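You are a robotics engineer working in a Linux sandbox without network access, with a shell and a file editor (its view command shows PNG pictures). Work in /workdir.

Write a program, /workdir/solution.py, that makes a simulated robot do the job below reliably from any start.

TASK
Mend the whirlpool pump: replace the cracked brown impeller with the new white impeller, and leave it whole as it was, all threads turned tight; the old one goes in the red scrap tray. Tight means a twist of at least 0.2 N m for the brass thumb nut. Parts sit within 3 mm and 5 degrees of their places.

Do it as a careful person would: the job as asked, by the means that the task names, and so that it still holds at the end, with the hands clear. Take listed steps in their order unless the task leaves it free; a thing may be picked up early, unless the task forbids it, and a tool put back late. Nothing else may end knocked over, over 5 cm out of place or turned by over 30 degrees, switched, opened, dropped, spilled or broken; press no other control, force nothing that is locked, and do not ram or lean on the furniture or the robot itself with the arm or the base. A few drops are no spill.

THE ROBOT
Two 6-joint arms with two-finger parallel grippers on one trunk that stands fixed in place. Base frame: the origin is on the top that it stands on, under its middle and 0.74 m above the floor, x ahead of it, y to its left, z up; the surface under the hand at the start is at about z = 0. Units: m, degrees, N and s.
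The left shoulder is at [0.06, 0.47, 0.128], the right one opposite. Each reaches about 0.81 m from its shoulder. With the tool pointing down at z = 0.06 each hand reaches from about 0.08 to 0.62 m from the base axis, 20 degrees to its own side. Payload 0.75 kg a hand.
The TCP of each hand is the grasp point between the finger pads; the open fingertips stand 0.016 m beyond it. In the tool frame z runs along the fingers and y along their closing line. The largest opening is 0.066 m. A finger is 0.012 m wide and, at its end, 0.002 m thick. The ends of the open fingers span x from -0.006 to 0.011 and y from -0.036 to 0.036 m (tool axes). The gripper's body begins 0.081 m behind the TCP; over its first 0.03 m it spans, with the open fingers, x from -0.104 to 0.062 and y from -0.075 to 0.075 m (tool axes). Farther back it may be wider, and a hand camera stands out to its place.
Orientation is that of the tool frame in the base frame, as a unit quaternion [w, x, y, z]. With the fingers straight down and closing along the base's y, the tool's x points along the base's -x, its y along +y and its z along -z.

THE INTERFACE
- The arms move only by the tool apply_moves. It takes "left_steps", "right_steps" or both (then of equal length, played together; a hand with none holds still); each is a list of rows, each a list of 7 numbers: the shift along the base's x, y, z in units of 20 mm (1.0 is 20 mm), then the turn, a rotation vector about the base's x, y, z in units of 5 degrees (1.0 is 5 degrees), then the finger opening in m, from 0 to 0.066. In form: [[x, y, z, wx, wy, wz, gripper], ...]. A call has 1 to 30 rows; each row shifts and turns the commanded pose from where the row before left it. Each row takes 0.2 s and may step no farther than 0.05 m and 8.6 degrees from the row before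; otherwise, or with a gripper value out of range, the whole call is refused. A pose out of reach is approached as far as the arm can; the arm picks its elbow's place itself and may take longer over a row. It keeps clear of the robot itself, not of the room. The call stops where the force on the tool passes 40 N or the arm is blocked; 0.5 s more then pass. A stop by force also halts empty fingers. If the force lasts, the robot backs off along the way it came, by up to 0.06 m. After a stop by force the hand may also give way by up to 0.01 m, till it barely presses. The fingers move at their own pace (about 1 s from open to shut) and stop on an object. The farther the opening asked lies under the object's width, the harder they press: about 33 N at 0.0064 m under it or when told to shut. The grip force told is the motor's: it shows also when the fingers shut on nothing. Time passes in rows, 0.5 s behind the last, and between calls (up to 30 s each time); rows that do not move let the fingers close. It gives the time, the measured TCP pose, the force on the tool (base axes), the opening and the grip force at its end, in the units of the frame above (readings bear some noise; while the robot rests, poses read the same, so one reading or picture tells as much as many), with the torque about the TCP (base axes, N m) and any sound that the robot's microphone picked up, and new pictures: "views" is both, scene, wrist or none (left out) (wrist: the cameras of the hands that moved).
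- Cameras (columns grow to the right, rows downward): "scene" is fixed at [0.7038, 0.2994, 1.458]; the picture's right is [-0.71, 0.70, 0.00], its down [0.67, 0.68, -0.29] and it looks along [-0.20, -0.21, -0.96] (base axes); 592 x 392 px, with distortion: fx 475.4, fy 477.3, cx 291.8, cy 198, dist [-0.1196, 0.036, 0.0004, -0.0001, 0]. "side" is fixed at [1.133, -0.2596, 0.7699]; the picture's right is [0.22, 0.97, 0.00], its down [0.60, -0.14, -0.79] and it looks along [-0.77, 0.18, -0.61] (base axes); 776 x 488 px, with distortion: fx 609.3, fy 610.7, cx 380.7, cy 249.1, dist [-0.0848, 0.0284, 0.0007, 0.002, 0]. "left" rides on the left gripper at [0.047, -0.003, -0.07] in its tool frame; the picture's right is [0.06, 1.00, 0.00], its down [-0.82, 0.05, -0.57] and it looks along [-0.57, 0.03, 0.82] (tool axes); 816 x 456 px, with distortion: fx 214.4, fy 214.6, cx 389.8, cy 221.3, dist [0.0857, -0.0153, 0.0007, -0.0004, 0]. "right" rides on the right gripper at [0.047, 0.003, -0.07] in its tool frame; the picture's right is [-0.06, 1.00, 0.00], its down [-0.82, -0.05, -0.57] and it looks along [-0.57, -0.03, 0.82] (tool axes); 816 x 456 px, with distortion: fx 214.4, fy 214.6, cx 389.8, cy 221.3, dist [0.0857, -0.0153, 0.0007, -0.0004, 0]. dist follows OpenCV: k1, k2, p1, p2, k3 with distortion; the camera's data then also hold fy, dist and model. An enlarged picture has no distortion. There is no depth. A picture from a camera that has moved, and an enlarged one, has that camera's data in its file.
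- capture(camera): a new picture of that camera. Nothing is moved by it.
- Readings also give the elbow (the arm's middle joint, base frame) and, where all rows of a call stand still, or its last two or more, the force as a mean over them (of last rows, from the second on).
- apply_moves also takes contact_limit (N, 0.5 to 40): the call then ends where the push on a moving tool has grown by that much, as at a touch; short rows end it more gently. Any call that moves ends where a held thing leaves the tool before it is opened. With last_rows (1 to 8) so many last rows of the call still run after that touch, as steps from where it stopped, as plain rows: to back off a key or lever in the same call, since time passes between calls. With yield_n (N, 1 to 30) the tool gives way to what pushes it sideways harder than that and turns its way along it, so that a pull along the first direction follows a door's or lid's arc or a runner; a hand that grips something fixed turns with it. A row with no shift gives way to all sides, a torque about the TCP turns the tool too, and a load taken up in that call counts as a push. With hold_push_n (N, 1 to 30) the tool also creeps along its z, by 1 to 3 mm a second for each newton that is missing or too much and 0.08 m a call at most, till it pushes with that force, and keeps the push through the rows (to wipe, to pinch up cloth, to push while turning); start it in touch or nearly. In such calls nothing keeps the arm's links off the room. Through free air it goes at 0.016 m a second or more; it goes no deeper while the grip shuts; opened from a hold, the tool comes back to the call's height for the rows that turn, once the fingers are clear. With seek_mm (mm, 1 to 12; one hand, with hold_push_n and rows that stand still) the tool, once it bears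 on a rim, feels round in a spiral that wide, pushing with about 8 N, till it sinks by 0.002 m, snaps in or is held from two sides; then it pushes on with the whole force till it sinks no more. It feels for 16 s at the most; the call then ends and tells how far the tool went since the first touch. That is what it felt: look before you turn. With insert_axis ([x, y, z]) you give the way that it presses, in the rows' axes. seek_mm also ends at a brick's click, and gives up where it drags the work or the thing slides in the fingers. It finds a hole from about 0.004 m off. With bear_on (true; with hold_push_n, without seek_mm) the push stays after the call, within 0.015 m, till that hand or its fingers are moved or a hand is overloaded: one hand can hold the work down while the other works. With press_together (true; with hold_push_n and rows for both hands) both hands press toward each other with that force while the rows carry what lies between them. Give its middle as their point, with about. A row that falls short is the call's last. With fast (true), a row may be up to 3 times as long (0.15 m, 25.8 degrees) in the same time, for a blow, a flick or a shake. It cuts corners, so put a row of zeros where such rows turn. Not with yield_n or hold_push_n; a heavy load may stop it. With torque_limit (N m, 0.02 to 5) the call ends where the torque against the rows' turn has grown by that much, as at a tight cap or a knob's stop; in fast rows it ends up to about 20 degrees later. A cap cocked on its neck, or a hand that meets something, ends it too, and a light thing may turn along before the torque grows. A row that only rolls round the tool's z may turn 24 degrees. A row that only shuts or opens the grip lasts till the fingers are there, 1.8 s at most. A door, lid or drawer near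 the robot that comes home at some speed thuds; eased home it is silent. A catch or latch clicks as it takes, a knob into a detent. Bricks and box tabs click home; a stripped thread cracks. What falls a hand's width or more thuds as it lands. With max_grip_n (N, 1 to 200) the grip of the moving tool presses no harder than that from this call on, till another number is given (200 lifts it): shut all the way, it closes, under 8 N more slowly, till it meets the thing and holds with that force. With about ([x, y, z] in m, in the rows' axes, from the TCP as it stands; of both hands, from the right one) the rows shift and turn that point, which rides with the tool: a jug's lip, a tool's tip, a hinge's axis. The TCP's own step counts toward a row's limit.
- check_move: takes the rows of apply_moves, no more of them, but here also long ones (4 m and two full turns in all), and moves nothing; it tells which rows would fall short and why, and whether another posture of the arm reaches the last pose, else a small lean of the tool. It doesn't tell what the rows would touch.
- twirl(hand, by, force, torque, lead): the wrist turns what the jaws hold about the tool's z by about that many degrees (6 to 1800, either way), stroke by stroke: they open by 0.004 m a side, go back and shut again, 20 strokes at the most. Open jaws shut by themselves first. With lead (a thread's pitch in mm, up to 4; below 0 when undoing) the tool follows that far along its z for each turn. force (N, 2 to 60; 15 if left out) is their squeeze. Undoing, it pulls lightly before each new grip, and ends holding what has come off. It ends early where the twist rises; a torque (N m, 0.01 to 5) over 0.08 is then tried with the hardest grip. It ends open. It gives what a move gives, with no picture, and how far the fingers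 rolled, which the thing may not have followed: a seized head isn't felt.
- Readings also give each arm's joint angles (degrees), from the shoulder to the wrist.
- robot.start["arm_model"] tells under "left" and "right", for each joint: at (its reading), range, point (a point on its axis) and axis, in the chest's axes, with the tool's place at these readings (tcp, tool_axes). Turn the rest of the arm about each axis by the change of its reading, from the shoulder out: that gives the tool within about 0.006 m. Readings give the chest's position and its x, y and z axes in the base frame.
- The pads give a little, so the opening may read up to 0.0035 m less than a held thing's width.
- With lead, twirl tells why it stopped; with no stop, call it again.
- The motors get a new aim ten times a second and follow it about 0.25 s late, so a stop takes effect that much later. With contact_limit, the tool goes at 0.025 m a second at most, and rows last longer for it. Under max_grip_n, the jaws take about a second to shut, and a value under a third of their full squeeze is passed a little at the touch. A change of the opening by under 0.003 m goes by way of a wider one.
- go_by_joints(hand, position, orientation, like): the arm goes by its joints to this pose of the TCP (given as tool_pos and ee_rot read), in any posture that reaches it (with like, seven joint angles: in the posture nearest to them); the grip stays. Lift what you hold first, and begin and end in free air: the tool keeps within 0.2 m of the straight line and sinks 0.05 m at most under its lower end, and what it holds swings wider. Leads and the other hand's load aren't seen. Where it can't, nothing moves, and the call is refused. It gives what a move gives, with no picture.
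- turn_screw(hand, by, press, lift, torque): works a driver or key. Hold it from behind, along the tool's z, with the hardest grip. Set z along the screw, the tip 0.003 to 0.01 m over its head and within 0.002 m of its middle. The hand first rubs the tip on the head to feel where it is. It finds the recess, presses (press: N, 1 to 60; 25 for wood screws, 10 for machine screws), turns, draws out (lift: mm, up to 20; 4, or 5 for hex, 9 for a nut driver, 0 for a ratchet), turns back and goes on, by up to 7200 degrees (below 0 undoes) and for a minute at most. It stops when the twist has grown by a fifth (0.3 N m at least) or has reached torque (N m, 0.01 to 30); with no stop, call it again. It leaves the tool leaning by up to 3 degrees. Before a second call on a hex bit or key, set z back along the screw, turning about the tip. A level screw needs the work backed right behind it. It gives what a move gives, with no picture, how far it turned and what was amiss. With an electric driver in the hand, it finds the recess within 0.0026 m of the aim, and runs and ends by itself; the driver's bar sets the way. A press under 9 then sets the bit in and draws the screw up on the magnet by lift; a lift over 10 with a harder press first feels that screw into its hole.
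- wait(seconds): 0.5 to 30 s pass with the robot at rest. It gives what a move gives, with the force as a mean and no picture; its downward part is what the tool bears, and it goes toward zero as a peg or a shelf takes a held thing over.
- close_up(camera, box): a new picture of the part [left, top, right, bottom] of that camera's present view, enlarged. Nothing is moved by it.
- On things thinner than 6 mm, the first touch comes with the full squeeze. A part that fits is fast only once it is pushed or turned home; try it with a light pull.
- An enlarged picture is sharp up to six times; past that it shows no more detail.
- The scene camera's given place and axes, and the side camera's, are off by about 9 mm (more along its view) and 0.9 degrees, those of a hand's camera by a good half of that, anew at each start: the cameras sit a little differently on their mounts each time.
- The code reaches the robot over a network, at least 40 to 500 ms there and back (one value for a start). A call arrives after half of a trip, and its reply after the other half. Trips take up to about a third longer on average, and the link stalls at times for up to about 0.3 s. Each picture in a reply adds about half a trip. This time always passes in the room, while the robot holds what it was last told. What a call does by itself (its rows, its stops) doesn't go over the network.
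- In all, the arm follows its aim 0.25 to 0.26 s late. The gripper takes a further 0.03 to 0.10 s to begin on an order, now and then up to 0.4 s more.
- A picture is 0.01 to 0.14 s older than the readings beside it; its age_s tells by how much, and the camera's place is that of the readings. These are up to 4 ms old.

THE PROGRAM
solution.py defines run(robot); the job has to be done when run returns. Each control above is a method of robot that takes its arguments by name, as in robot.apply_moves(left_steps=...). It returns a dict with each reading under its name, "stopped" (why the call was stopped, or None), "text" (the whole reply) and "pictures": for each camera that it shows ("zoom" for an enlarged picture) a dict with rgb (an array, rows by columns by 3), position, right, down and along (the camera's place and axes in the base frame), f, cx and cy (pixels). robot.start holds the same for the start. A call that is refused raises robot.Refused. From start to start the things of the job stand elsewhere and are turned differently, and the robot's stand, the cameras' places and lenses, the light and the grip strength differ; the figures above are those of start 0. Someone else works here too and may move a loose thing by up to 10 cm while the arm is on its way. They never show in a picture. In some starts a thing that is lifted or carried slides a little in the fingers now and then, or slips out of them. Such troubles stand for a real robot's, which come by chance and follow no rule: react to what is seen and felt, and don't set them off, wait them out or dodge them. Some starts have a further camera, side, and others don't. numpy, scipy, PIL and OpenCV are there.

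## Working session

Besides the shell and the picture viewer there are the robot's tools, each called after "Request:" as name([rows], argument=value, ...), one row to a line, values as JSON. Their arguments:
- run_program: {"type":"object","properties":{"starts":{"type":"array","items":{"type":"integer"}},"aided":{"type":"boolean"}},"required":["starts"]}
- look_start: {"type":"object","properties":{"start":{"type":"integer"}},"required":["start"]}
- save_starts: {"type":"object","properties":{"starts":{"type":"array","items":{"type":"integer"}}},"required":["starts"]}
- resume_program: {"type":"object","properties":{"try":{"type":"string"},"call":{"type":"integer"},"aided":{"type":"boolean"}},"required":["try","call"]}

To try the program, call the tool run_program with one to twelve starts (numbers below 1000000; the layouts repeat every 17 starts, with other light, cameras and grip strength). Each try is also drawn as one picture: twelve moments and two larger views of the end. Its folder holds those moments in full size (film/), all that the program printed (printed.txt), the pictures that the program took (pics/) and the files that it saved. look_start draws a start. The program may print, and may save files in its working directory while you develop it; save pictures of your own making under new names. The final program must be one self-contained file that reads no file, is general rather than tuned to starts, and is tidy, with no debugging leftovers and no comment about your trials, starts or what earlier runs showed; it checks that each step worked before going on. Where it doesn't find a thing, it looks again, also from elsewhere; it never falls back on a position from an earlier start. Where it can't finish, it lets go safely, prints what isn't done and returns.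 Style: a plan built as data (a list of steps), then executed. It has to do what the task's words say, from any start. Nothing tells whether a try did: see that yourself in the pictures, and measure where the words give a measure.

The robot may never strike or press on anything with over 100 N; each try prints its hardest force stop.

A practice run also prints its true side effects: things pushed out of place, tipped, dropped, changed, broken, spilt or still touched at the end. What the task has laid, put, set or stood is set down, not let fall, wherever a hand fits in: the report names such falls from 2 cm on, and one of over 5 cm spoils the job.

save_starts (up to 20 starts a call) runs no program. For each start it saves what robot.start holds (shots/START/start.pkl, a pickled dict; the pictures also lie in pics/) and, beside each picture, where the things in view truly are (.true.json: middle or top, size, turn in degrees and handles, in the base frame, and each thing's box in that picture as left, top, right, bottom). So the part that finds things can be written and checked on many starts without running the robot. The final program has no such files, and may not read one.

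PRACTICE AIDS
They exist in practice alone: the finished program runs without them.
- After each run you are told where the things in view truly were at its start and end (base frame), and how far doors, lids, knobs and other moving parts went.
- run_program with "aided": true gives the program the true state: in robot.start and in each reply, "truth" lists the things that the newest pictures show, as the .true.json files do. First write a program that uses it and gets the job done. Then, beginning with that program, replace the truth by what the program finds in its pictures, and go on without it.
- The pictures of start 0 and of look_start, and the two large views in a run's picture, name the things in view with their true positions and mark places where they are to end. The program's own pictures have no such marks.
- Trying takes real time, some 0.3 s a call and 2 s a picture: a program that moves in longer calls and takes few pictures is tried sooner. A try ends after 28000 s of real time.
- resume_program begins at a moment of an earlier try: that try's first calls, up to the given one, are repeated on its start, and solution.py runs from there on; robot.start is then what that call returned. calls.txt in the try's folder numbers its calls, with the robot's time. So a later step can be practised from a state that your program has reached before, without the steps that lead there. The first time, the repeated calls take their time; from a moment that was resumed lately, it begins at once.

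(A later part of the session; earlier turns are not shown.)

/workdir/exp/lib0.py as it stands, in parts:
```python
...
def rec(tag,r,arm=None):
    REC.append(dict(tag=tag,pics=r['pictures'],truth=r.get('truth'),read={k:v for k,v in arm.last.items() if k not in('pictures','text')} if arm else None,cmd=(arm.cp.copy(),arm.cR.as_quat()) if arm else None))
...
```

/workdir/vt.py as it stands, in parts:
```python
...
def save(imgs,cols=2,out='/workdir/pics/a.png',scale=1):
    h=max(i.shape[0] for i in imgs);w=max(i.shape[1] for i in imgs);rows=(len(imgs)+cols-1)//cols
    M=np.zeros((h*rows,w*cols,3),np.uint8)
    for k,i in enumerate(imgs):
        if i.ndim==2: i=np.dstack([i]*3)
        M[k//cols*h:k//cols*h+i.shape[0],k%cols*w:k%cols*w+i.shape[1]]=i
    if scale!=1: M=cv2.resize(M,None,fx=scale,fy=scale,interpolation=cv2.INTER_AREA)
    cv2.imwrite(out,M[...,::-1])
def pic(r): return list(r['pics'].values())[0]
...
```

```bash
cd /workdir && cat vt.py t3.py t5.py exp/lib0.py exp/kin.py
```

```text
# offline helpers
import pickle,glob,json,sys
exec(open('/workdir/src/a_geom.py').read()); exec(open('/workdir/src/b_fit.py').read())
np.set_printoptions(precision=3,suppress=True,linewidth=200)
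def draw(view,shape,at,screens=(),scale=1,img=None):
    rows=outline(shape,inverse(at)[:3,3],screens)
    px,nm,seen=trace(view,rows,at)
    if img is None:
        img=view.rgb.copy(); img[view.hidden>0]=img[view.hidden>0]//2+np.array([0,0,90],np.uint8)
        img=cv2.resize(img,None,fx=scale,fy=scale,interpolation=cv2.INTER_CUBIC)
    if seen.sum()<1: return img
    g,w=match_edges(view,px[seen],nm[seen],rows[seen,9],1.0)
    for p,gg,ww in zip(px[seen],g,w):
        c=(0,255,0) if (ww>0.17 and abs(gg)<1) else (255,0,255)
        cv2.circle(img,tuple((((p+0.5)*scale-0.5)*16).round().astype(int)),16,c,-1,cv2.LINE_AA,4)
    return img
def save(imgs,cols=2,out='/workdir/pics/a.png',scale=1):
    h=max(i.shape[0] for i in imgs);w=max(i.shape[1] for i in imgs);rows=(len(imgs)+cols-1)//cols
    M=np.zeros((h*rows,w*cols,3),np.uint8)
    for k,i in enumerate(imgs):
        if i.ndim==2: i=np.dstack([i]*3)
        M[k//cols*h:k//cols*h+i.shape[0],k%cols*w:k%cols*w+i.shape[1]]=i
    if scale!=1: M=cv2.resize(M,None,fx=scale,fy=scale,interpolation=cv2.INTER_AREA)
    cv2.imwrite(out,M[...,::-1])
def pic(r): return list(r['pics'].values())[0]
from PIL import Image
def loadpic(path):
    d=json.load(open(path.replace('.png','.json')));d['rgb']=np.array(Image.open(path).convert('RGB'));return d
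def toolpose(r,h):
    q=r[h+'_ee_rot'];return pose(r[h+'_tool_pos'],Rotation.from_quat([q[1],q[2],q[3],q[0]]).as_matrix())
def bundle(groups,P,free,reaches=(6,4,3,2,1.5,1,1),psig=3.0):
    """groups: dicts(items=[(view,fn)],at,slack[,guess]); returns P"""
    P=dict(P);P00=dict(P);ng=len(groups);nf=len(free)
    for g in groups: g.setdefault('guess',g['at']);g['st']=g.get('st',None)
    for reach in reaches:
        H=np.zeros((6*ng+nf,)*2);b=np.zeros(6*ng+nf);tot=[]
        for k,g in enumerate(groups):
            at=g['at'];eye=inverse(at)[:3,3];idx=list(range(6*k,6*k+6))+list(range(6*ng,6*ng+nf));sc=[]
            piv=np.mean([x.middle for x in g['items'][0][1](P)],0)
            for v,fn in g['items']:
                rows=outline(fn(P),eye,g.get('screens',()));px,nm,seen=trace(v,rows,at)
                if seen.sum()<5: continue
                px,nm=px[seen],nm[seen];gap,w=match_edges(v,px,nm,rows[seen,9],reach)
                J=[np.sum((v.project(carry(nudge(at,0.01*e,piv),rows[seen,:3]))-px)*nm,1)/0.01 for e in np.eye(6)]
                for f in free:
                    r2=np.vstack([x.edges(eye) for x in fn({**P,f:P[f]+0.001})])
                    J.append(np.sum((v.project(carry(at,r2[seen,:3]))-px)*nm,1)/0.001 if len(r2)==len(rows) else np.zeros(len(px)))
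                J=np.column_stack(J);W=0.15*w/reach**2/(1+(gap/reach)**2)**2
                H[np.ix_(idx,idx)]+=J.T@(W[:,None]*J);b[idx]+=J.T@(W*gap)
                sc.append(np.minimum(w/.35,1)*np.exp(-.5*(gap/reach)**2))
            g['share']=np.concatenate(sc).mean() if sc else 0;g['piv']=piv
            d=inverse(g['guess'])@at;st=np.r_[(carry(d,piv)-piv)/MM,turn_vector(d)];g['st']=st
            s=np.array(g['slack'],float)**-2;i6=idx[:6];H[i6,i6]+=s;b[i6]-=s*st
        for j,f in enumerate(free): H[6*ng+j,6*ng+j]+=psig**-2;b[6*ng+j]-=(P[f]-P00[f])*psig**-2
        x=np.linalg.solve(H,b)
        for k,g in enumerate(groups): g['at']=nudge(g['at'],x[6*k:6*k+6],g['piv'])
        for j,f in enumerate(free): P[f]+=x[6*ng+j]
    sd=np.sqrt(np.diag(np.linalg.inv(H)))[6*ng:]
    print(' '.join(f'{f}={P[f]:.2f}({s:.2f})' for f,s in zip(free,sd)))
    return P
from vt import *
F0=dict(xa=5,xb=-5,z=16,y=0,ct=1.5,dx=-12,dy=0,ex=10,ey=12)
def fingers(w,p):
    out=[]
    for s in(-1,1):
        y=w*500+p['y']
        A=[p['xa'],s*y,p['z']];B=[p['xb'],s*y,p['z']];C=[p['xa'],s*(y+p['ct']),p['z']]
        D=[p['dx'],s*(y+p['dy']),p['z']-30];E=[p['ex'],s*(y+p['ey']),p['z']-30]
        for a,b,n in ((B,A,16),(D,B,24),(A,C,2),(C,E,24)):
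            out.append(Ridge(a,b,n) if s<0 else Ridge(b,a,n))
    return out
if __name__=='__main__':
    st=pickle.load(open('shots/0/start.pkl','rb'))
    m=inverse(toolpose(st,'left'))@View(st['pictures']['left']).pose
    ims=[]
    for f,w in (('runs/003_start0/pics/009_zoom.png',.0448),('runs/003_start0/pics/007_left.png',.066)):
        v=View(loadpic(f));at=inverse(m)@pose([0.0084,0.0006,-0.0056])
        ims.append(draw(v,fingers(w,F0),at))
    save(ims)
from t3 import *
FP=dict(xa=7.5,xb=-2.3,z=16,y=0.3,dx=-10.7,dy=2,ex=14.8,ey=13.5,ct=1.5)
def hide(v,at,w):
    for s in(-1,1):
        y=w*500
        pts=np.array([[-2.3,y,16],[7.5,y,16],[7.5,y+2,16],[17,y+18,-25],[30,y+40,-50],[0,y+60,-60],[-19,y+3,-50]],float)*[1,s,1]*MM
        pts=np.vstack([np.linspace(a,b,8) for a,b in zip(pts,np.roll(pts,-1,0))])
        px=np.clip(v.project(carry(at,pts)),-20000,20000).astype(np.int32)
        cv2.fillPoly(v.hidden,[px],1);cv2.polylines(v.hidden,[px],True,1,int(3+v.focal[0]*0.02))
P0=dict(fr=94,fz0=127,fc=1,cr=60,cz=140,br=54,bz=160,tr=50,tz=165,ir=25,ic=1,iir=20,er=12,nr=13,nz=24,sr=7.5,hr=3.2,orr=12.5,oz=152,oy=93,oir=9,sR=78,nt=38,it=199,ez=141,a1=-20,a2=200)
def nut(p): return [Lathe([(p['sr'],0,'e'),(p['sr'],p['nz'],'x'),(p['nr'],p['nz'],'o'),(p['nr'],p['nt'],'o'),(p['hr'],p['nt'],'e+')])]
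def model(p,F=24):
    st=[upright(heading(a)*p['sR']*MM,a) for a in(90,p['a1'],p['a2'])]
    s=[Lathe([(p['fr'],p['fz0'],'o+'),(p['fr'],135-p['fc'],'o+'),(p['fr']-p['fc'],135,'o+')],facets=F)]
    s+=[Lathe([(p['cr'],135,'e-'),(p['cr'],p['cz'],'o-'),(p['br'],p['cz'],'x'),(p['br'],p['bz'],'o'),(p['tr'],p['tz'],'o'),(p['ir'],p['tz'],'x'),(p['ir'],p['it']-p['ic'],'o'),(p['ir']-p['ic'],p['it'],'o'),(p['iir'],p['it'],'e+')],facets=32)]
    s+=[Lathe([(p['er'],135,'o'),(p['er'],p['ez'],'o')],t,arc=115) for t in st]
    s+=[Lathe([(p['orr'],54,'x'),(p['orr'],p['oy'],'o'),(p['oir'],p['oy'],'e+')],pose([0,0,p['oz']*MM],turn([90,0,0])))]
    for t in st: s+=moved(nut(p),t@pose([0,0,0.141]))
    return s
def groups():
    R=pickle.load(open('runs/006_start0/rec.pkl','rb'))
    W=upright([0.295,0.034,0],119);S=model(P0);G=[]
    for i in [0,3]+list(range(6,26,2)):
        vs=[View(pic(R[i])),View(pic(R[i+1]))]
        if i>5:
            t=inverse(vs[0].pose)@toolpose(R[i]['read'],'left')@pose([.0048,.0006,-.0042])
            for v in vs: hide(v,t,0.066)
        at,sh,n=find_shape(vs[0],S,[inverse(vs[0].pose)@W@pose([0,0,z]) for z in(-.01,0,.01)],0.03,np.array([10,10,10,3,3,3.]))
        at,sh,n=fit_shape(vs,S,at,np.array([10,10,10,3,3,3.]))
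        G.append(dict(items=[(v,model) for v in vs],at=at,slack=[20,20,20,5,5,5],i=i))
    return G
if __name__=='__main__':
    G=groups();pickle.dump([g['at'] for g in G],open('g0.pkl','wb'))
    P=bundle(G,P0,[k for k in P0 if k not in('fr',)],reaches=(6,5,4,3,3,2,2,1.5,1,1))
    print([round(float(g['share']),2) for g in G])
    save([draw(G[k]['items'][j][0],model(P),G[k]['at']) for k,j in((0,1),(1,0),(3,1),(3,0))])
import numpy as np, pickle
from scipy.spatial.transform import Rotation as Rot
np.set_printoptions(precision=4,suppress=True,linewidth=200)
def quat(q): return Rot.from_quat([q[1],q[2],q[3],q[0]])
DOWN=Rot.from_matrix(np.diag([-1.,1,-1]))
def down(yaw): return Rot.from_euler('z',yaw,degrees=True)*DOWN
class A:
    def __init__(s,robot,h):
        s.r=robot;s.h=h;s.upd(robot.start);s.cp=s.p.copy();s.cR=s.R;s.g=0.066
    def upd(s,r):
        s.last=r
        s.p=np.array(r[s.h+'_tool_pos']);s.R=quat(r[s.h+'_ee_rot']);s.w=r[s.h+'_width'];s.f=np.array(r[s.h+'_force'])
    def rows(s,p,R,g=None,step=0.03,n=None):
        d=np.array(p)-s.cp;w=(R*s.cR.inv()).as_rotvec(degrees=True)
        if g is not None:s.g=g
        n=n or int(max(1,np.ceil(np.linalg.norm(d)/step),np.ceil(np.linalg.norm(w)/7)))
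        s.cp=np.array(p,float);s.cR=R
        return [[*map(float,d/n/0.02),*map(float,w/n/5),s.g]]*n
    def go(s,p=None,R=None,g=None,step=0.03,n=None,tag='',**k):
        rows=s.rows(s.cp if p is None else p,s.cR if R is None else R,g,step,n)
        r=s.r.apply_moves(**{s.h+'_steps':rows},**k);s.upd(r);s.log(tag);return r
    def log(s,tag=''):
        r=s.last
        print(tag,s.h[0],'t',r['time_s'],'p',s.p,'err mm',((s.p-s.cp)*1000).round(1),'rot',(s.R*s.cR.inv()).as_rotvec(degrees=True).round(1),'w',s.w,'gf',r[s.h+'_grasp_force'],'F',s.f,'T',r[s.h+'_wrist_torque'],r['stopped'])
    def settle(s,p,R,k=3):
        for i in range(k):
            s.go(s.cp+(np.array(p)-s.p),(R*s.R.inv())*s.cR,tag=' settle');print('     off',((s.p-p)*1000).round(1),(s.R*R.inv()).as_rotvec(degrees=True).round(1))
def tr(r,name):
    return [(t['centre'],t['yaw'],t['tilt']) for t in r.get('truth',[]) if name in t['name'] and 'yaw' in t]
def roll(s,deg,g=None,dz=0.0,per=22,tag='roll',**k):
    if g is not None: s.g=g
    n=int(np.ceil(abs(deg)/per))
    ax=-s.cR.as_matrix()[:,2]
    w=ax*deg/n
    rows=[[0,0,dz/n/0.02,*map(float,w/5),s.g]]*n
    s.cR=Rot.from_rotvec(ax*deg,degrees=True)*s.cR;s.cp=s.cp+[0,0,dz]
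    r=s.r.apply_moves(**{s.h+'_steps':rows},**k);s.upd(r);s.log(tag)
    if r['stopped'] and 'measured' in r['stopped']: s.cp=s.p.copy();s.cR=s.R
    return r
A.roll=roll
def extra(r): return [l for l in r['text'].split('\n') if not l.startswith(('left_','right_','chest','time','left joints','right joints'))]
def big(s,p,R,g=None,tag=''):
    rows=s.rows(p,R,g)
    for i in range(0,len(rows),30):
        r=s.r.apply_moves(**{s.h+'_steps':rows[i:i+30]});s.upd(r)
    s.log(tag);return r
A.big=big
def zoom_at(robot,cam,pic,P,rad):
    d=np.array(P)-pic['position'];z=d@pic['along']
    x,y=d@pic['right']/z,d@pic['down']/z;r2=x*x+y*y;k=1+pic['dist'][0]*r2+pic['dist'][1]*r2*r2
    u=pic['cx']+pic['f']*x*k;v=pic['cy']+pic['f']*y*k;h=pic['f']*rad/z
    H,W=pic['rgb'].shape[:2]
    box=[int(max(0,u-h)),int(max(0,v-h)),int(min(W,u+h)),int(min(H,v+h))]
    return robot.close_up(camera=cam,box=box)
REC=[]
def rec(tag,r,arm=None):
    REC.append(dict(tag=tag,pics=r['pictures'],truth=r.get('truth'),read={k:v for k,v in arm.last.items() if k not in('pictures','text')} if arm else None,cmd=(arm.cp.copy(),arm.cR.as_quat()) if arm else None))
def dump(): pickle.dump(REC,open('rec.pkl','wb'))
class Chain:
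    def __init__(self, model, chest):
        keep = [i for i, axis in enumerate(model["axis"]) if norm(axis) > 0.5]
        self.keep = keep
        self.rest = np.array(model["at"])[keep]
        self.limits = np.array(model["range"])[keep]
        self.points = carry(chest, np.array(model["point"])[keep])
        self.axes = np.array(model["axis"])[keep] @ chest[:3, :3].T
        self.axes /= np.linalg.norm(self.axes, axis=1)[:, None]
        self.tool = chest @ pose(model["tcp"], Rotation.from_matrix(np.array(model["tool_axes"]).T).as_matrix())
    def forward(self, angles):
        total, columns = np.eye(4), []
        for point, axis, change in zip(self.points, self.axes, angles - self.rest):
            columns.append((carry(total, point), total[:3, :3] @ axis))
            spin = turn(axis * change)
            total = total @ pose(point - spin @ point, spin)
        tool = total @ self.tool
        return tool, np.array([[*np.radians(np.cross(a, tool[:3, 3] - p)), *a] for p, a in columns]).T
    def solve(self, target, q):
        q=np.array(q,float)
        for _ in range(30):
            t,J=self.forward(q)
            e=np.r_[target[:3,3]-t[:3,3],turn_vector(target@inverse(t))]
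            d=np.linalg.solve(J,e);q+=d*min(1,20/np.abs(d).max())
            if np.abs(d).max()<1e-3: break
        return q
def chain(st,h): return Chain(st['arm_model'][h],pose(st['chest position'],np.array(st['chest axes']).T))
```

View /workdir/start0/pics/000_side.png

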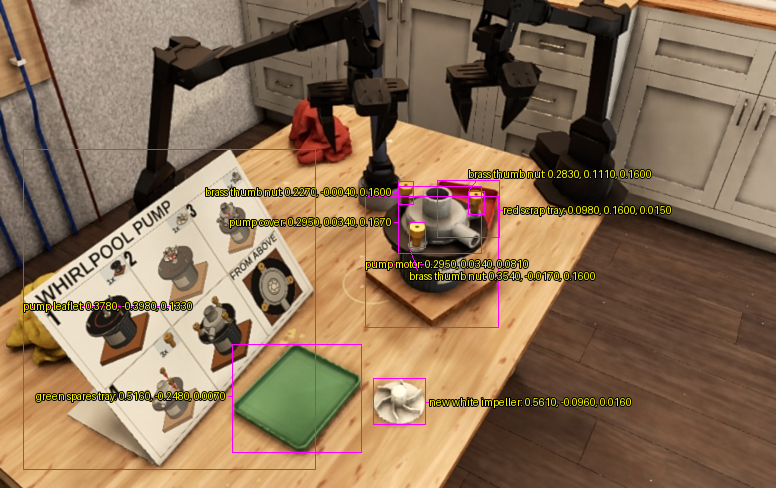

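View /workdir/start0/pics/000_scene.png

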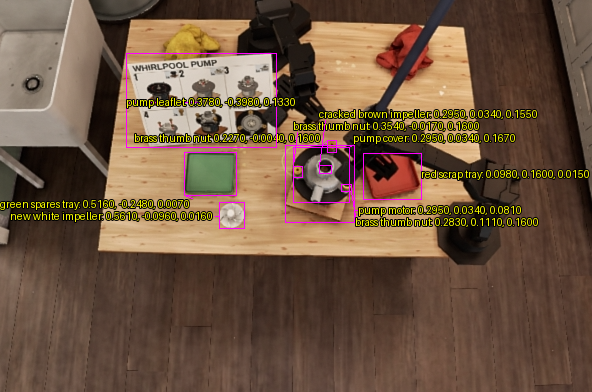

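```bash
cd /workdir && cat mont.py reach.py lay.py && python3 lay.py 2>/dev/null | head -80; ls shots/0 shots/0/pics; cat shots/0/pics/*scene*.true.json | head -80
```

```text
import sys
from PIL import Image, ImageDraw
def mont(files,out,cols=3,scale=1.0):
    ims=[Image.open(f).convert('RGB') for f in files]
    w=max(i.size[0] for i in ims);h=max(i.size[1] for i in ims)
    rows=(len(ims)+cols-1)//cols
    M=Image.new('RGB',(w*cols,h*rows))
    for i,im in enumerate(ims):
        ImageDraw.Draw(im).text((3,3),files[i].split('/')[-1],fill=(0,255,0))
        M.paste(im,(i%cols*w,i//cols*h))
    if scale!=1: M=M.resize((int(M.size[0]*scale),int(M.size[1]*scale)),Image.LANCZOS)
    M.save(out)
if __name__=='__main__':
    mont(sys.argv[4:],sys.argv[1],int(sys.argv[2]),float(sys.argv[3]))
import json,glob,pickle,numpy as np,sys
def truth(s):
    t={}
    for f in glob.glob(f'shots/{s}/pics/*.true.json'):
        for th in json.load(open(f))['things']:
            if 'foot_top_z' in th: t[(th['name'],tuple(th['centre']))]=th
    return list(t.values())
if __name__=='__main__':
  for s in range(17):
    st=pickle.load(open(f'shots/{s}/start.pkl','rb'))
    am=st['arm_model']
    sh={h:np.array(am[h]['point'][1])+st['chest position'] for h in am}
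    o=[]
    for th in sorted(truth(s),key=lambda t:t['name']):
        if th['name'].split()[0] in('brass','new','red') or 'motor' in th['name']:
            d=[np.linalg.norm(np.array(th['centre'][:2])-sh[h][:2]) for h in('left','right')]
            o.append(f"{th['name'][:3]} {d[0]:.3f}/{d[1]:.3f}")
    print(s,sh['left'].round(3),' '.join(o))
import json,glob,pickle,numpy as np,sys
for s in range(17):
    st=pickle.load(open(f'shots/{s}/start.pkl','rb'))
    t={}
    for f in glob.glob(f'shots/{s}/pics/*.true.json'):
        for th in json.load(open(f))['things']:
            th.pop('box',None)
            t[(th['name'],tuple(th.get('centre',th.get('top',[0]))))]=th
    print('==',s,st['left_tool_pos'],st['right_tool_pos'],st['pictures']['scene']['position'],st['pictures']['side']['position'] if 'side' in st['pictures'] else '')
    out=[]
    for k,th in sorted(t.items()):
        if 'foot_top_z' in th:
            if th['name'] in('pump cover','cracked brown impeller'): continue
            out.append(f"{th['name'].split()[0 if 'pump' not in th['name'] else 1]} {th['centre'][0]},{th['centre'][1]} y{th['yaw']:.0f}")
        elif s==2: print('   ',th)
    print('   ','; '.join(out))
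== 0 [0.2587, 0.1294, 0.3017] [0.2711, -0.1006, 0.3016] [0.7038 0.2994 1.458 ] [ 1.133  -0.2596  0.7699]
    brass 0.227,-0.004 y119; brass 0.283,0.111 y119; brass 0.354,-0.017 y119; green 0.516,-0.248 y135; new 0.561,-0.096 y-178; leaflet 0.378,-0.398 y140; motor 0.295,0.034 y119; red 0.098,0.16 y150
== 1 [0.2861, 0.2071, 0.3023] [0.2765, -0.0845, 0.3007] [0.6991 0.1657 1.1134] [ 1.1258 -0.2078  0.7688]
    brass 0.246,0.027 y121; brass 0.298,0.144 y121; brass 0.374,0.019 y121; green 0.469,-0.146 y129; new 0.489,-0.131 y-72; leaflet 0.368,-0.354 y128; motor 0.313,0.068 y121; red 0.067,0.193 y126
== 2 [0.2566, 0.1335, 0.302] [0.3006, -0.4704, 0.3255] [0.5912 0.3097 1.1053] [ 1.1489 -0.1287  0.7739]
    {'name': 'scrap', 'top': [0.063, 0.2, 0.004], 'size': [0.154, 0.134], 'yaw': 169.0}
    {'name': 'yellow t-shirt', 'centre': [0.277, -0.573, 0.034], 'corners': [[0.178, -0.511, 0.006], [0.209, -0.646, 0.002], [0.323, -0.656, 0.019], [0.359, -0.526, 0.052]], 'top_z': 0.114}
    brass 0.23,0.046 y147; brass 0.234,-0.082 y147; brass 0.353,-0.035 y147; new 0.404,0.173 y73; leaflet 0.428,-0.406 y140; motor 0.277,-0.017 y147; red 0.063,0.2 y169
== 3 [0.2712, 0.0987, 0.3019] [0.3052, -0.1773, 0.3022] [0.7784 0.1053 1.1227] [ 1.4216 -0.3832  1.0173]
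    brass 0.165,-0.032 y-170; brass 0.256,-0.122 y-170; brass 0.309,-0.006 y-170; green 0.516,-0.248 y135; new 0.475,-0.101 y38; leaflet 0.435,-0.459 y129; motor 0.242,-0.046 y-170; red 0.066,0.158 y151
== 4 [0.2812, 0.2157, 0.3028] [0.3007, -0.47, 0.3252] [ 0.1098 -0.1665  1.1917] [-0.4591  0.7039  1.2101]
    brass 0.135,0.004 y-94; brass 0.144,0.15 y-94; brass 0.244,0.07 y-94; green 0.195,0.293 y-88; new 0.192,0.267 y-64; leaflet 0.395,0.332 y-88; motor 0.166,0.075 y-94; red 0.208,-0.276 y-77
== 5 [0.3074, 0.1744, 0.3022] [0.2756, -0.0873, 0.3014] [ 0.3439 -0.1581  1.1434] [ 1.1345 -0.2804  0.7176]
    brass 0.315,0.021 y125; brass 0.36,0.141 y125; brass 0.443,0.02 y125; green 0.516,-0.177 y135; new 0.515,-0.139 y-85; leaflet 0.403,-0.331 y136; motor 0.379,0.065 y125; red 0.049,0.231 y141
== 6 [0.3005, 0.4697, 0.325] [0.282, -0.2116, 0.3022] [0.7096 0.1531 1.1169] [0.3504 0.6159 0.9314]
    brass 0.127,-0.136 y140; brass 0.139,-0.009 y140; brass 0.251,-0.104 y140; green 0.523,-0.248 y132; new 0.424,-0.154 y90; leaflet 0.395,-0.428 y130; motor 0.177,-0.076 y140
== 7 [0.3032, 0.182, 0.3017] [0.3234, -0.1418, 0.3017] [0.7195 0.0075 1.1465] [ 1.129  -0.4728  0.6997]
    brass 0.242,0.032 y97; brass 0.337,0.118 y97; brass 0.355,-0.028 y97; green 0.535,-0.271 y127; new 0.488,-0.08 y-160; leaflet 0.373,-0.451 y131; motor 0.32,0.042 y97; red 0.089,0.145 y129
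== 8 [0.2735, 0.0916, 0.3015] [0.307, -0.1754, 0.333] [0.5465 0.2307 1.1247] [ 1.5176 -0.1772  0.8914]
    brass 0.227,-0.029 y-178; brass 0.304,-0.13 y-178; brass 0.373,-0.022 y-178; green 0.516,-0.248 y135; new 0.486,-0.253 y-139; leaflet 0.428,-0.457 y142; motor 0.301,-0.052 y-178; red 0.104,0.15 y154
== 9 [0.3011, 0.4704, 0.3319] [0.3006, -0.1859, 0.3342] [0.4839 0.0099 1.1748] [ 1.1085 -0.2421  1.2905]
    brass 0.162,-0.039 y177; brass 0.23,-0.147 y177; brass 0.308,-0.046 y177; green 0.524,-0.21 y129; new 0.517,-0.246 y-14; leaflet 0.414,-0.407 y129; motor 0.234,-0.069 y177
== 10 [0.2607, 0.1245, 0.3252] [0.2759, -0.0863, 0.3012] [ 0.5613 -0.2066  1.1604] [0.4107 1.2003 0.8609]
    brass 0.265,0.038 y112; brass 0.334,0.145 y112; brass 0.389,0.009 y112; green 0.521,-0.176 y132; new 0.513,-0.134 y-141; leaflet 0.443,-0.39 y134; motor 0.337,0.067 y112; red 0.041,0.21 y156
== 11 [0.3092, 0.172, 0.302] [0.2698, -0.1033, 0.3247] [0.793  0.1684 1.4369] [1.3037 0.0148 1.1061]
    brass 0.178,-0.001 y107; brass 0.257,0.099 y107; brass 0.299,-0.041 y107; green 0.497,-0.167 y129; new 0.49,-0.197 y172; leaflet 0.385,-0.379 y139; motor 0.253,0.021 y107; red 0.07,0.239 y103
== 12 [0.2619, 0.1207, 0.3019] [0.2598, -0.1258, 0.3311] [0.0045 0.1522 1.1631] [-0.3014 -0.4171  0.9053]
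    brass 0.132,0.057 y-76; brass 0.168,-0.085 y-76; brass 0.251,0.011 y-76; green 0.222,0.369 y-98; new 0.241,0.181 y150; leaflet 0.426,0.373 y-88; motor 0.176,-0.008 y-76; red 0.217,-0.238 y-82
== 13 [0.2692, 0.104, 0.3011] [0.2699, -0.1015, 0.301] [0.1042 0.1371 1.1192] [ 1.0022 -0.2246  0.8637]
    brass 0.126,-0.093 y123; brass 0.173,0.026 y123; brass 0.254,-0.096 y123; green 0.525,-0.188 y149; new 0.472,-0.052 y-157; leaflet 0.386,-0.376 y138; motor 0.191,-0.05 y123; red 0.089,0.254 y137
== 14 [0.2819, 0.0608, 0.3015] [0.3129, -0.2764, 0.3348] [0.6518 0.0359 1.0421] [ 1.7199 -0.4042  1.1728]
    brass 0.111,-0.145 y126; brass 0.152,-0.024 y126; brass 0.238,-0.143 y126; green 0.511,-0.254 y134; new 0.561,-0.07 y133; leaflet 0.395,-0.424 y140; motor 0.174,-0.099 y126; red 0.383,0.039 y138
== 15 [0.2568, 0.1324, 0.3021] [0.2661, -0.1113, 0.3018] [-0.1322  0.1555  1.1461] [0.7089 0.0534 0.9863]
    brass 0.15,0.034 y-51; brass 0.242,-0.08 y-51; brass 0.278,0.043 y-51; green 0.236,0.345 y-97; new 0.261,0.325 y-167; leaflet 0.449,0.38 y-93; motor 0.217,-0.006 y-51; red 0.25,-0.247 y-93
== 16 [0.2721, 0.0955, 0.3019] [0.258, -0.1317, 0.3021] [0.6559 0.2271 1.1478] [-0.1593 -0.0809  1.0181]
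    brass 0.189,-0.022 y176; brass 0.254,-0.132 y176; brass 0.335,-0.033 y176; green 0.514,-0.182 y139; new 0.508,-0.018 y-156; leaflet 0.448,-0.39 y135; motor 0.26,-0.054 y176; red 0.05,0.215 y104
shots/0:
pics
start.pkl

shots/0/pics:
000_left.json
000_left.png
000_left.true.json
000_right.json
000_right.png
000_right.true.json
000_scene.json
000_scene.png
000_scene.true.json
000_side.json
000_side.png
000_side.true.json
{"time_s": 0.0, "things": [{"name": "pump motor", "centre": [0.295, 0.034, 0.081], "size": [0.188, 0.188, 0.161], "yaw": 119.0, "tilt": 0, "foot_top_z": [0.0, 0.161], "box": [285, 145, 354, 222]}, {"name": "pump cover", "centre": [0.295, 0.034, 0.167], "size": [0.171, 0.183, 0.064], "yaw": 119.0, "tilt": 0, "foot_top_z": [0.135, 0.199], "box": [293, 147, 349, 202]}, {"name": "new white impeller", "centre": [0.561, -0.096, 0.016], "size": [0.08, 0.078, 0.032], "yaw": -178.0, "tilt": 0, "foot_top_z": [0.0, 0.032], "box": [219, 202, 244, 228]}, {"name": "brass thumb nut", "centre": [0.227, -0.004, 0.16], "size": [0.027, 0.026, 0.038], "yaw": 119.0, "tilt": 0, "foot_top_z": [0.141, 0.179], "box": [327, 140, 336, 152]}, {"name": "brass thumb nut", "centre": [0.354, -0.017, 0.16], "size": [0.027, 0.026, 0.038], "yaw": 119.0, "tilt": 0, "foot_top_z": [0.141, 0.179], "box": [293, 166, 302, 177]}, {"name": "brass thumb nut", "centre": [0.283, 0.111, 0.16], "size": [0.027, 0.026, 0.038], "yaw": 119.0, "tilt": 0, "foot_top_z": [0.141, 0.179], "box": [341, 184, 351, 191]}, {"name": "cracked brown impeller", "centre": [0.295, 0.034, 0.155], "size": [0.08, 0.078, 0.032], "yaw": 119.0, "tilt": 0, "foot_top_z": [0.139, 0.171], "box": [319, 165, 331, 173]}, {"name": "red scrap tray", "centre": [0.098, 0.16, 0.015], "size": [0.16, 0.14, 0.03], "yaw": 150.0, "tilt": 0, "foot_top_z":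 [0.0, 0.03], "box": [363, 153, 421, 199]}, {"name": "pump leaflet", "centre": [0.378, -0.398, 0.133], "size": [0.42, 0.193, 0.265], "yaw": 140.0, "tilt": 0, "foot_top_z": [0.0, 0.265], "box": [126, 53, 276, 147]}, {"name": "green spares tray", "centre": [0.516, -0.248, 0.007], "size": [0.16, 0.14, 0.013], "yaw": 135.0, "tilt": 0, "foot_top_z": [0.0, 0.013], "box": [184, 152, 236, 195]}]}
```

```bash
cd /workdir && python3 mont.py pics/a.png 3 1 $(for s in 0 1 2 3 4 5 6 7 8; do ls shots/$s/pics/*scene.png; done) && python3 mont.py pics/b.png 3 1 $(for s in 9 10 11 12 13 14 15 16; do ls shots/$s/pics/*scene.png; done)
```

```text
(no output)
```

View /workdir/pics/a.png

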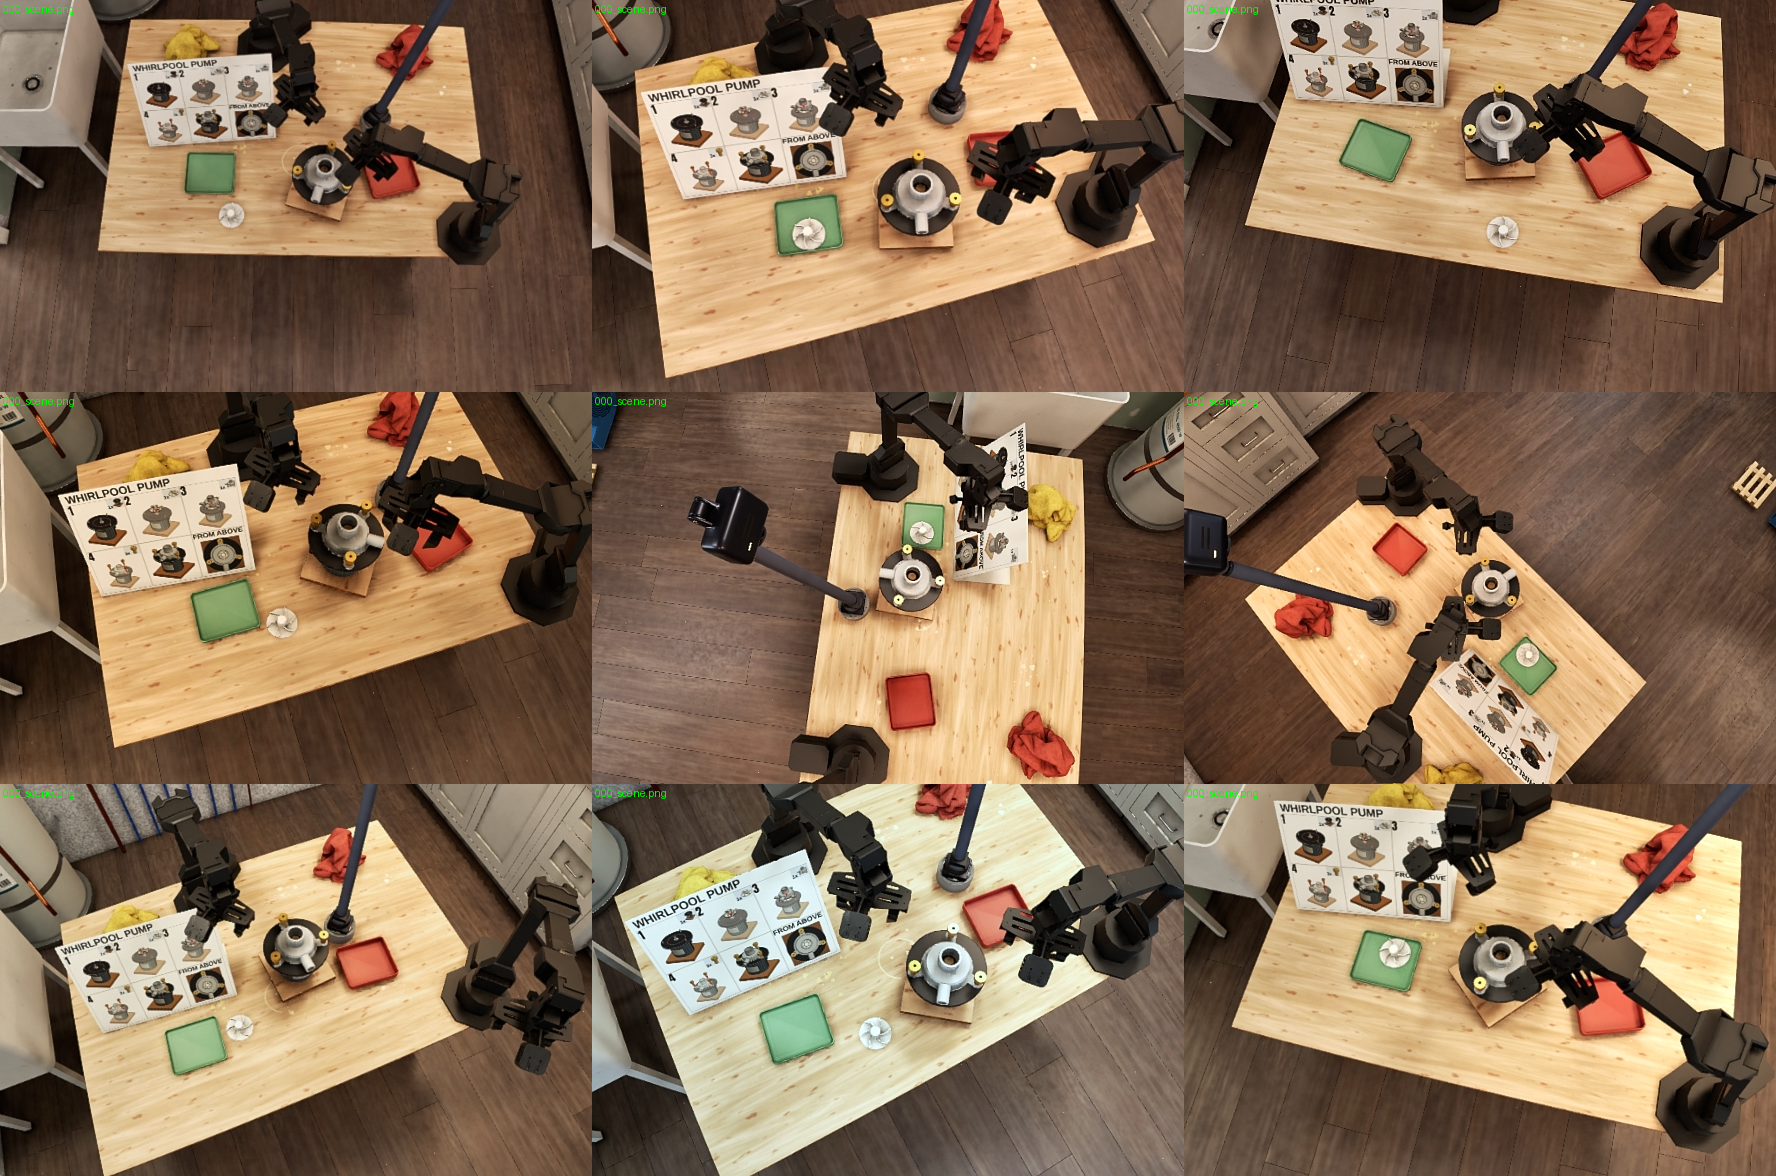

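View /workdir/pics/b.png

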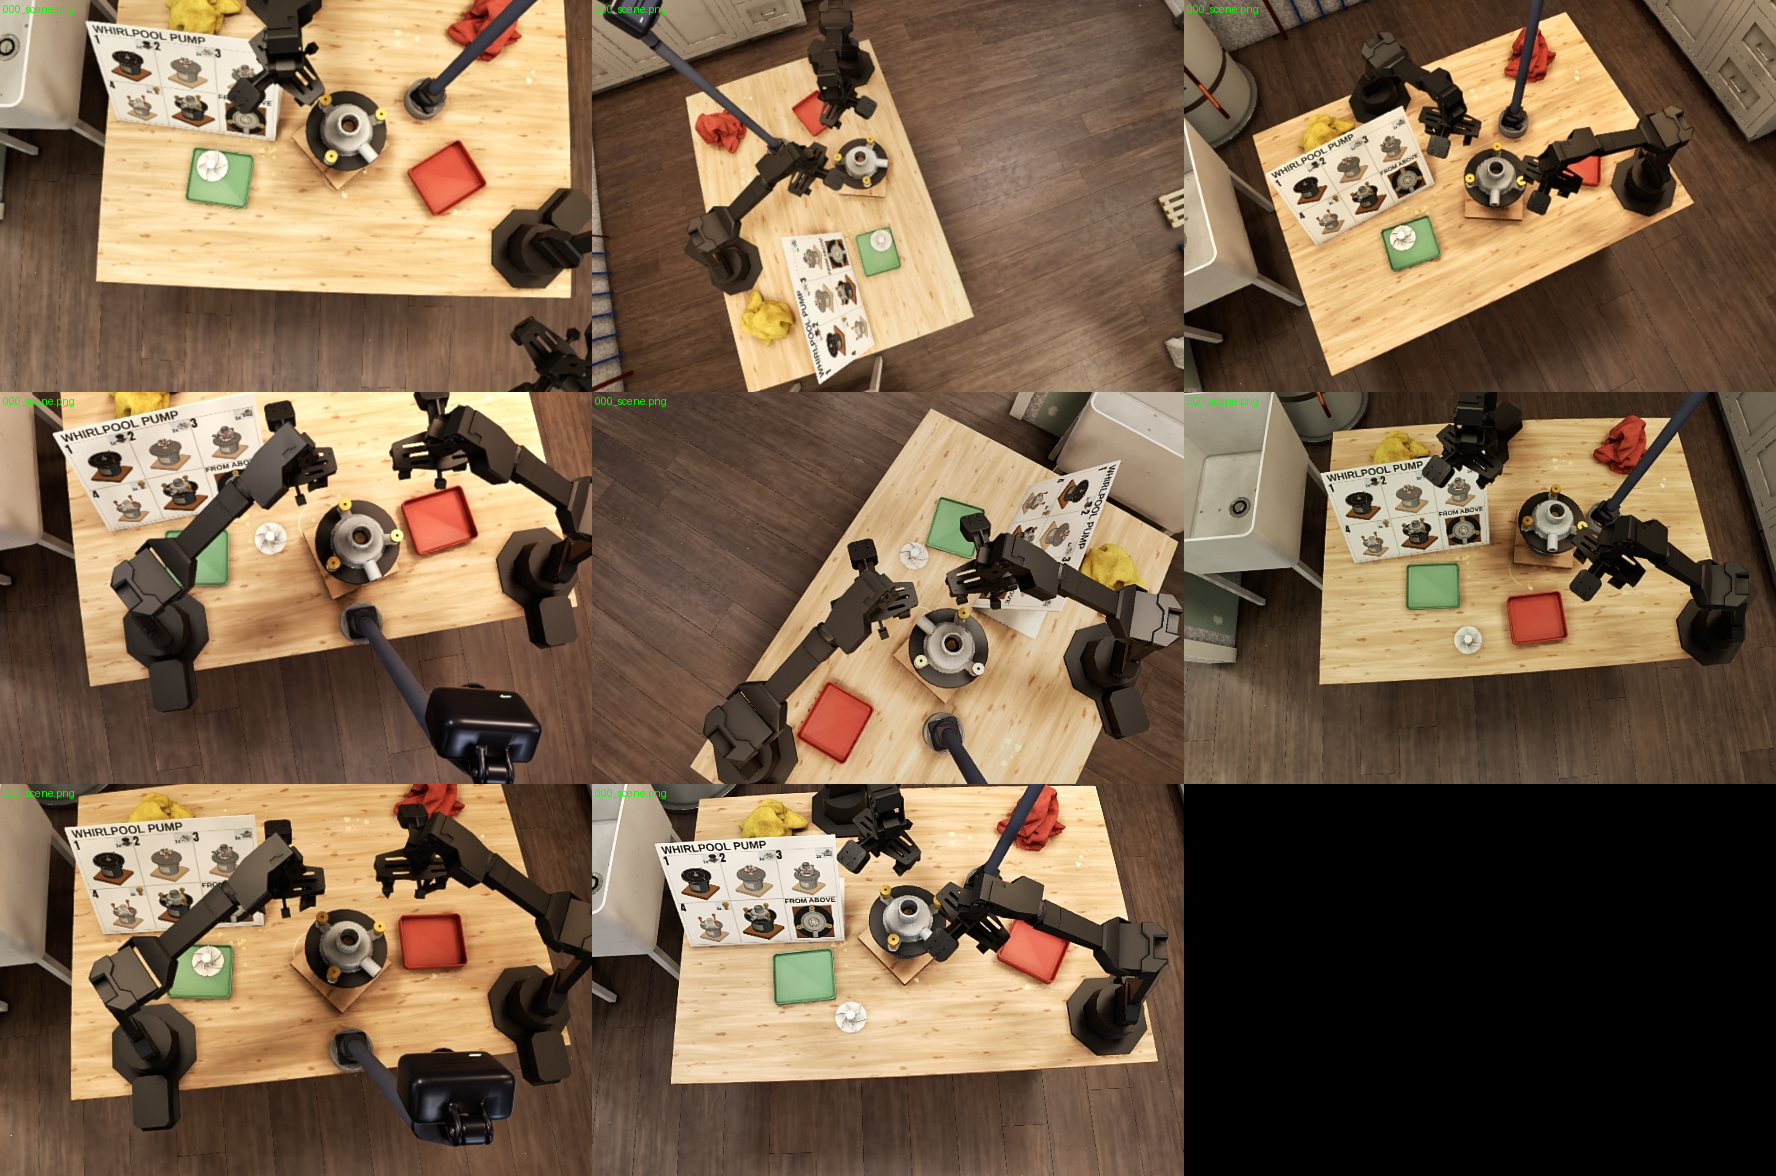

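```bash
cd /workdir && cat > t7.py <<'E'
from vt import *
R=pickle.load(open('runs/006_start0/rec.pkl','rb'))
save([pic(R[i])['rgb'] for i in (2,5,1,4)])
st=pickle.load(open('shots/0/start.pkl','rb'))
for h in('left','right'):
    print(h); 
    for k,v in st['arm_model'][h].items(): print('  ',k,v)
E
export OMP_NUM_THREADS=1; python3 t7.py
```

```text
left
   at [59.77, 10.04, 0.0, 62.85, 0.0, 108.07, 59.51]
   range [[-175.0, 175.0], [-104.0, 70.0], [0.0, 0.0], [2.0, 178.0], [-175.0, 175.0], [-105.0, 126.0], [-175.0, 175.0]]
   point [[0.06, 0.47, -0.048], [0.06, 0.47, 0.0], [0.06, 0.47, 0.0], [0.1159, 0.3741, 0.2851], [0.2121, 0.209, 0.3439], [0.2602, 0.1264, 0.3733], [0.2594, 0.1279, 0.2686]]
   axis [[0.0, 0.0, -1.0], [0.864, 0.5035, 0.0], [0.0, 0.0, 0.0], [0.864, 0.5035, 0.0], [-0.4812, 0.8258, -0.2942], [0.864, 0.5035, 0.0001], [0.0084, -0.0145, 0.9999]]
   slides [False, False, False, False, False, False, False]
   tcp [0.2586, 0.1293, 0.1736]
   tool_axes [[-1.0, 0.0037, 0.0076], [0.0038, 0.9999, 0.0145], [-0.0076, 0.0145, -0.9999]]
right
   at [60.19, 17.65, 0.0, 51.74, 0.17, 111.51, 59.99]
   range [[-175.0, 175.0], [-104.0, 70.0], [0.0, 0.0], [2.0, 178.0], [-175.0, 175.0], [-105.0, 126.0], [-175.0, 175.0]]
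   point [[0.06, -0.47, -0.048], [0.06, -0.47, 0.0], [0.06, -0.47, 0.0], [0.1334, -0.3418, 0.2678], [0.2265, -0.1794, 0.3382], [0.273, -0.0981, 0.3734], [0.2719, -0.0995, 0.2687]]
   axis [[0.0, 0.0, 1.0], [-0.8677, 0.4971, 0.0], [0.0, 0.0, 0.0], [-0.8677, 0.4971, 0.0], [0.4653, 0.8122, 0.3519], [-0.8682, 0.4962, 0.0027], [-0.0103, -0.0125, -0.9999]]
   slides [False, False, False, False, False, False, False]
   tcp [0.271, -0.1006, 0.1737]
   tool_axes [[-0.9999, -0.0037, 0.0095], [-0.0038, 0.9999, -0.0124], [-0.0095, -0.0125, -0.9999]]
```

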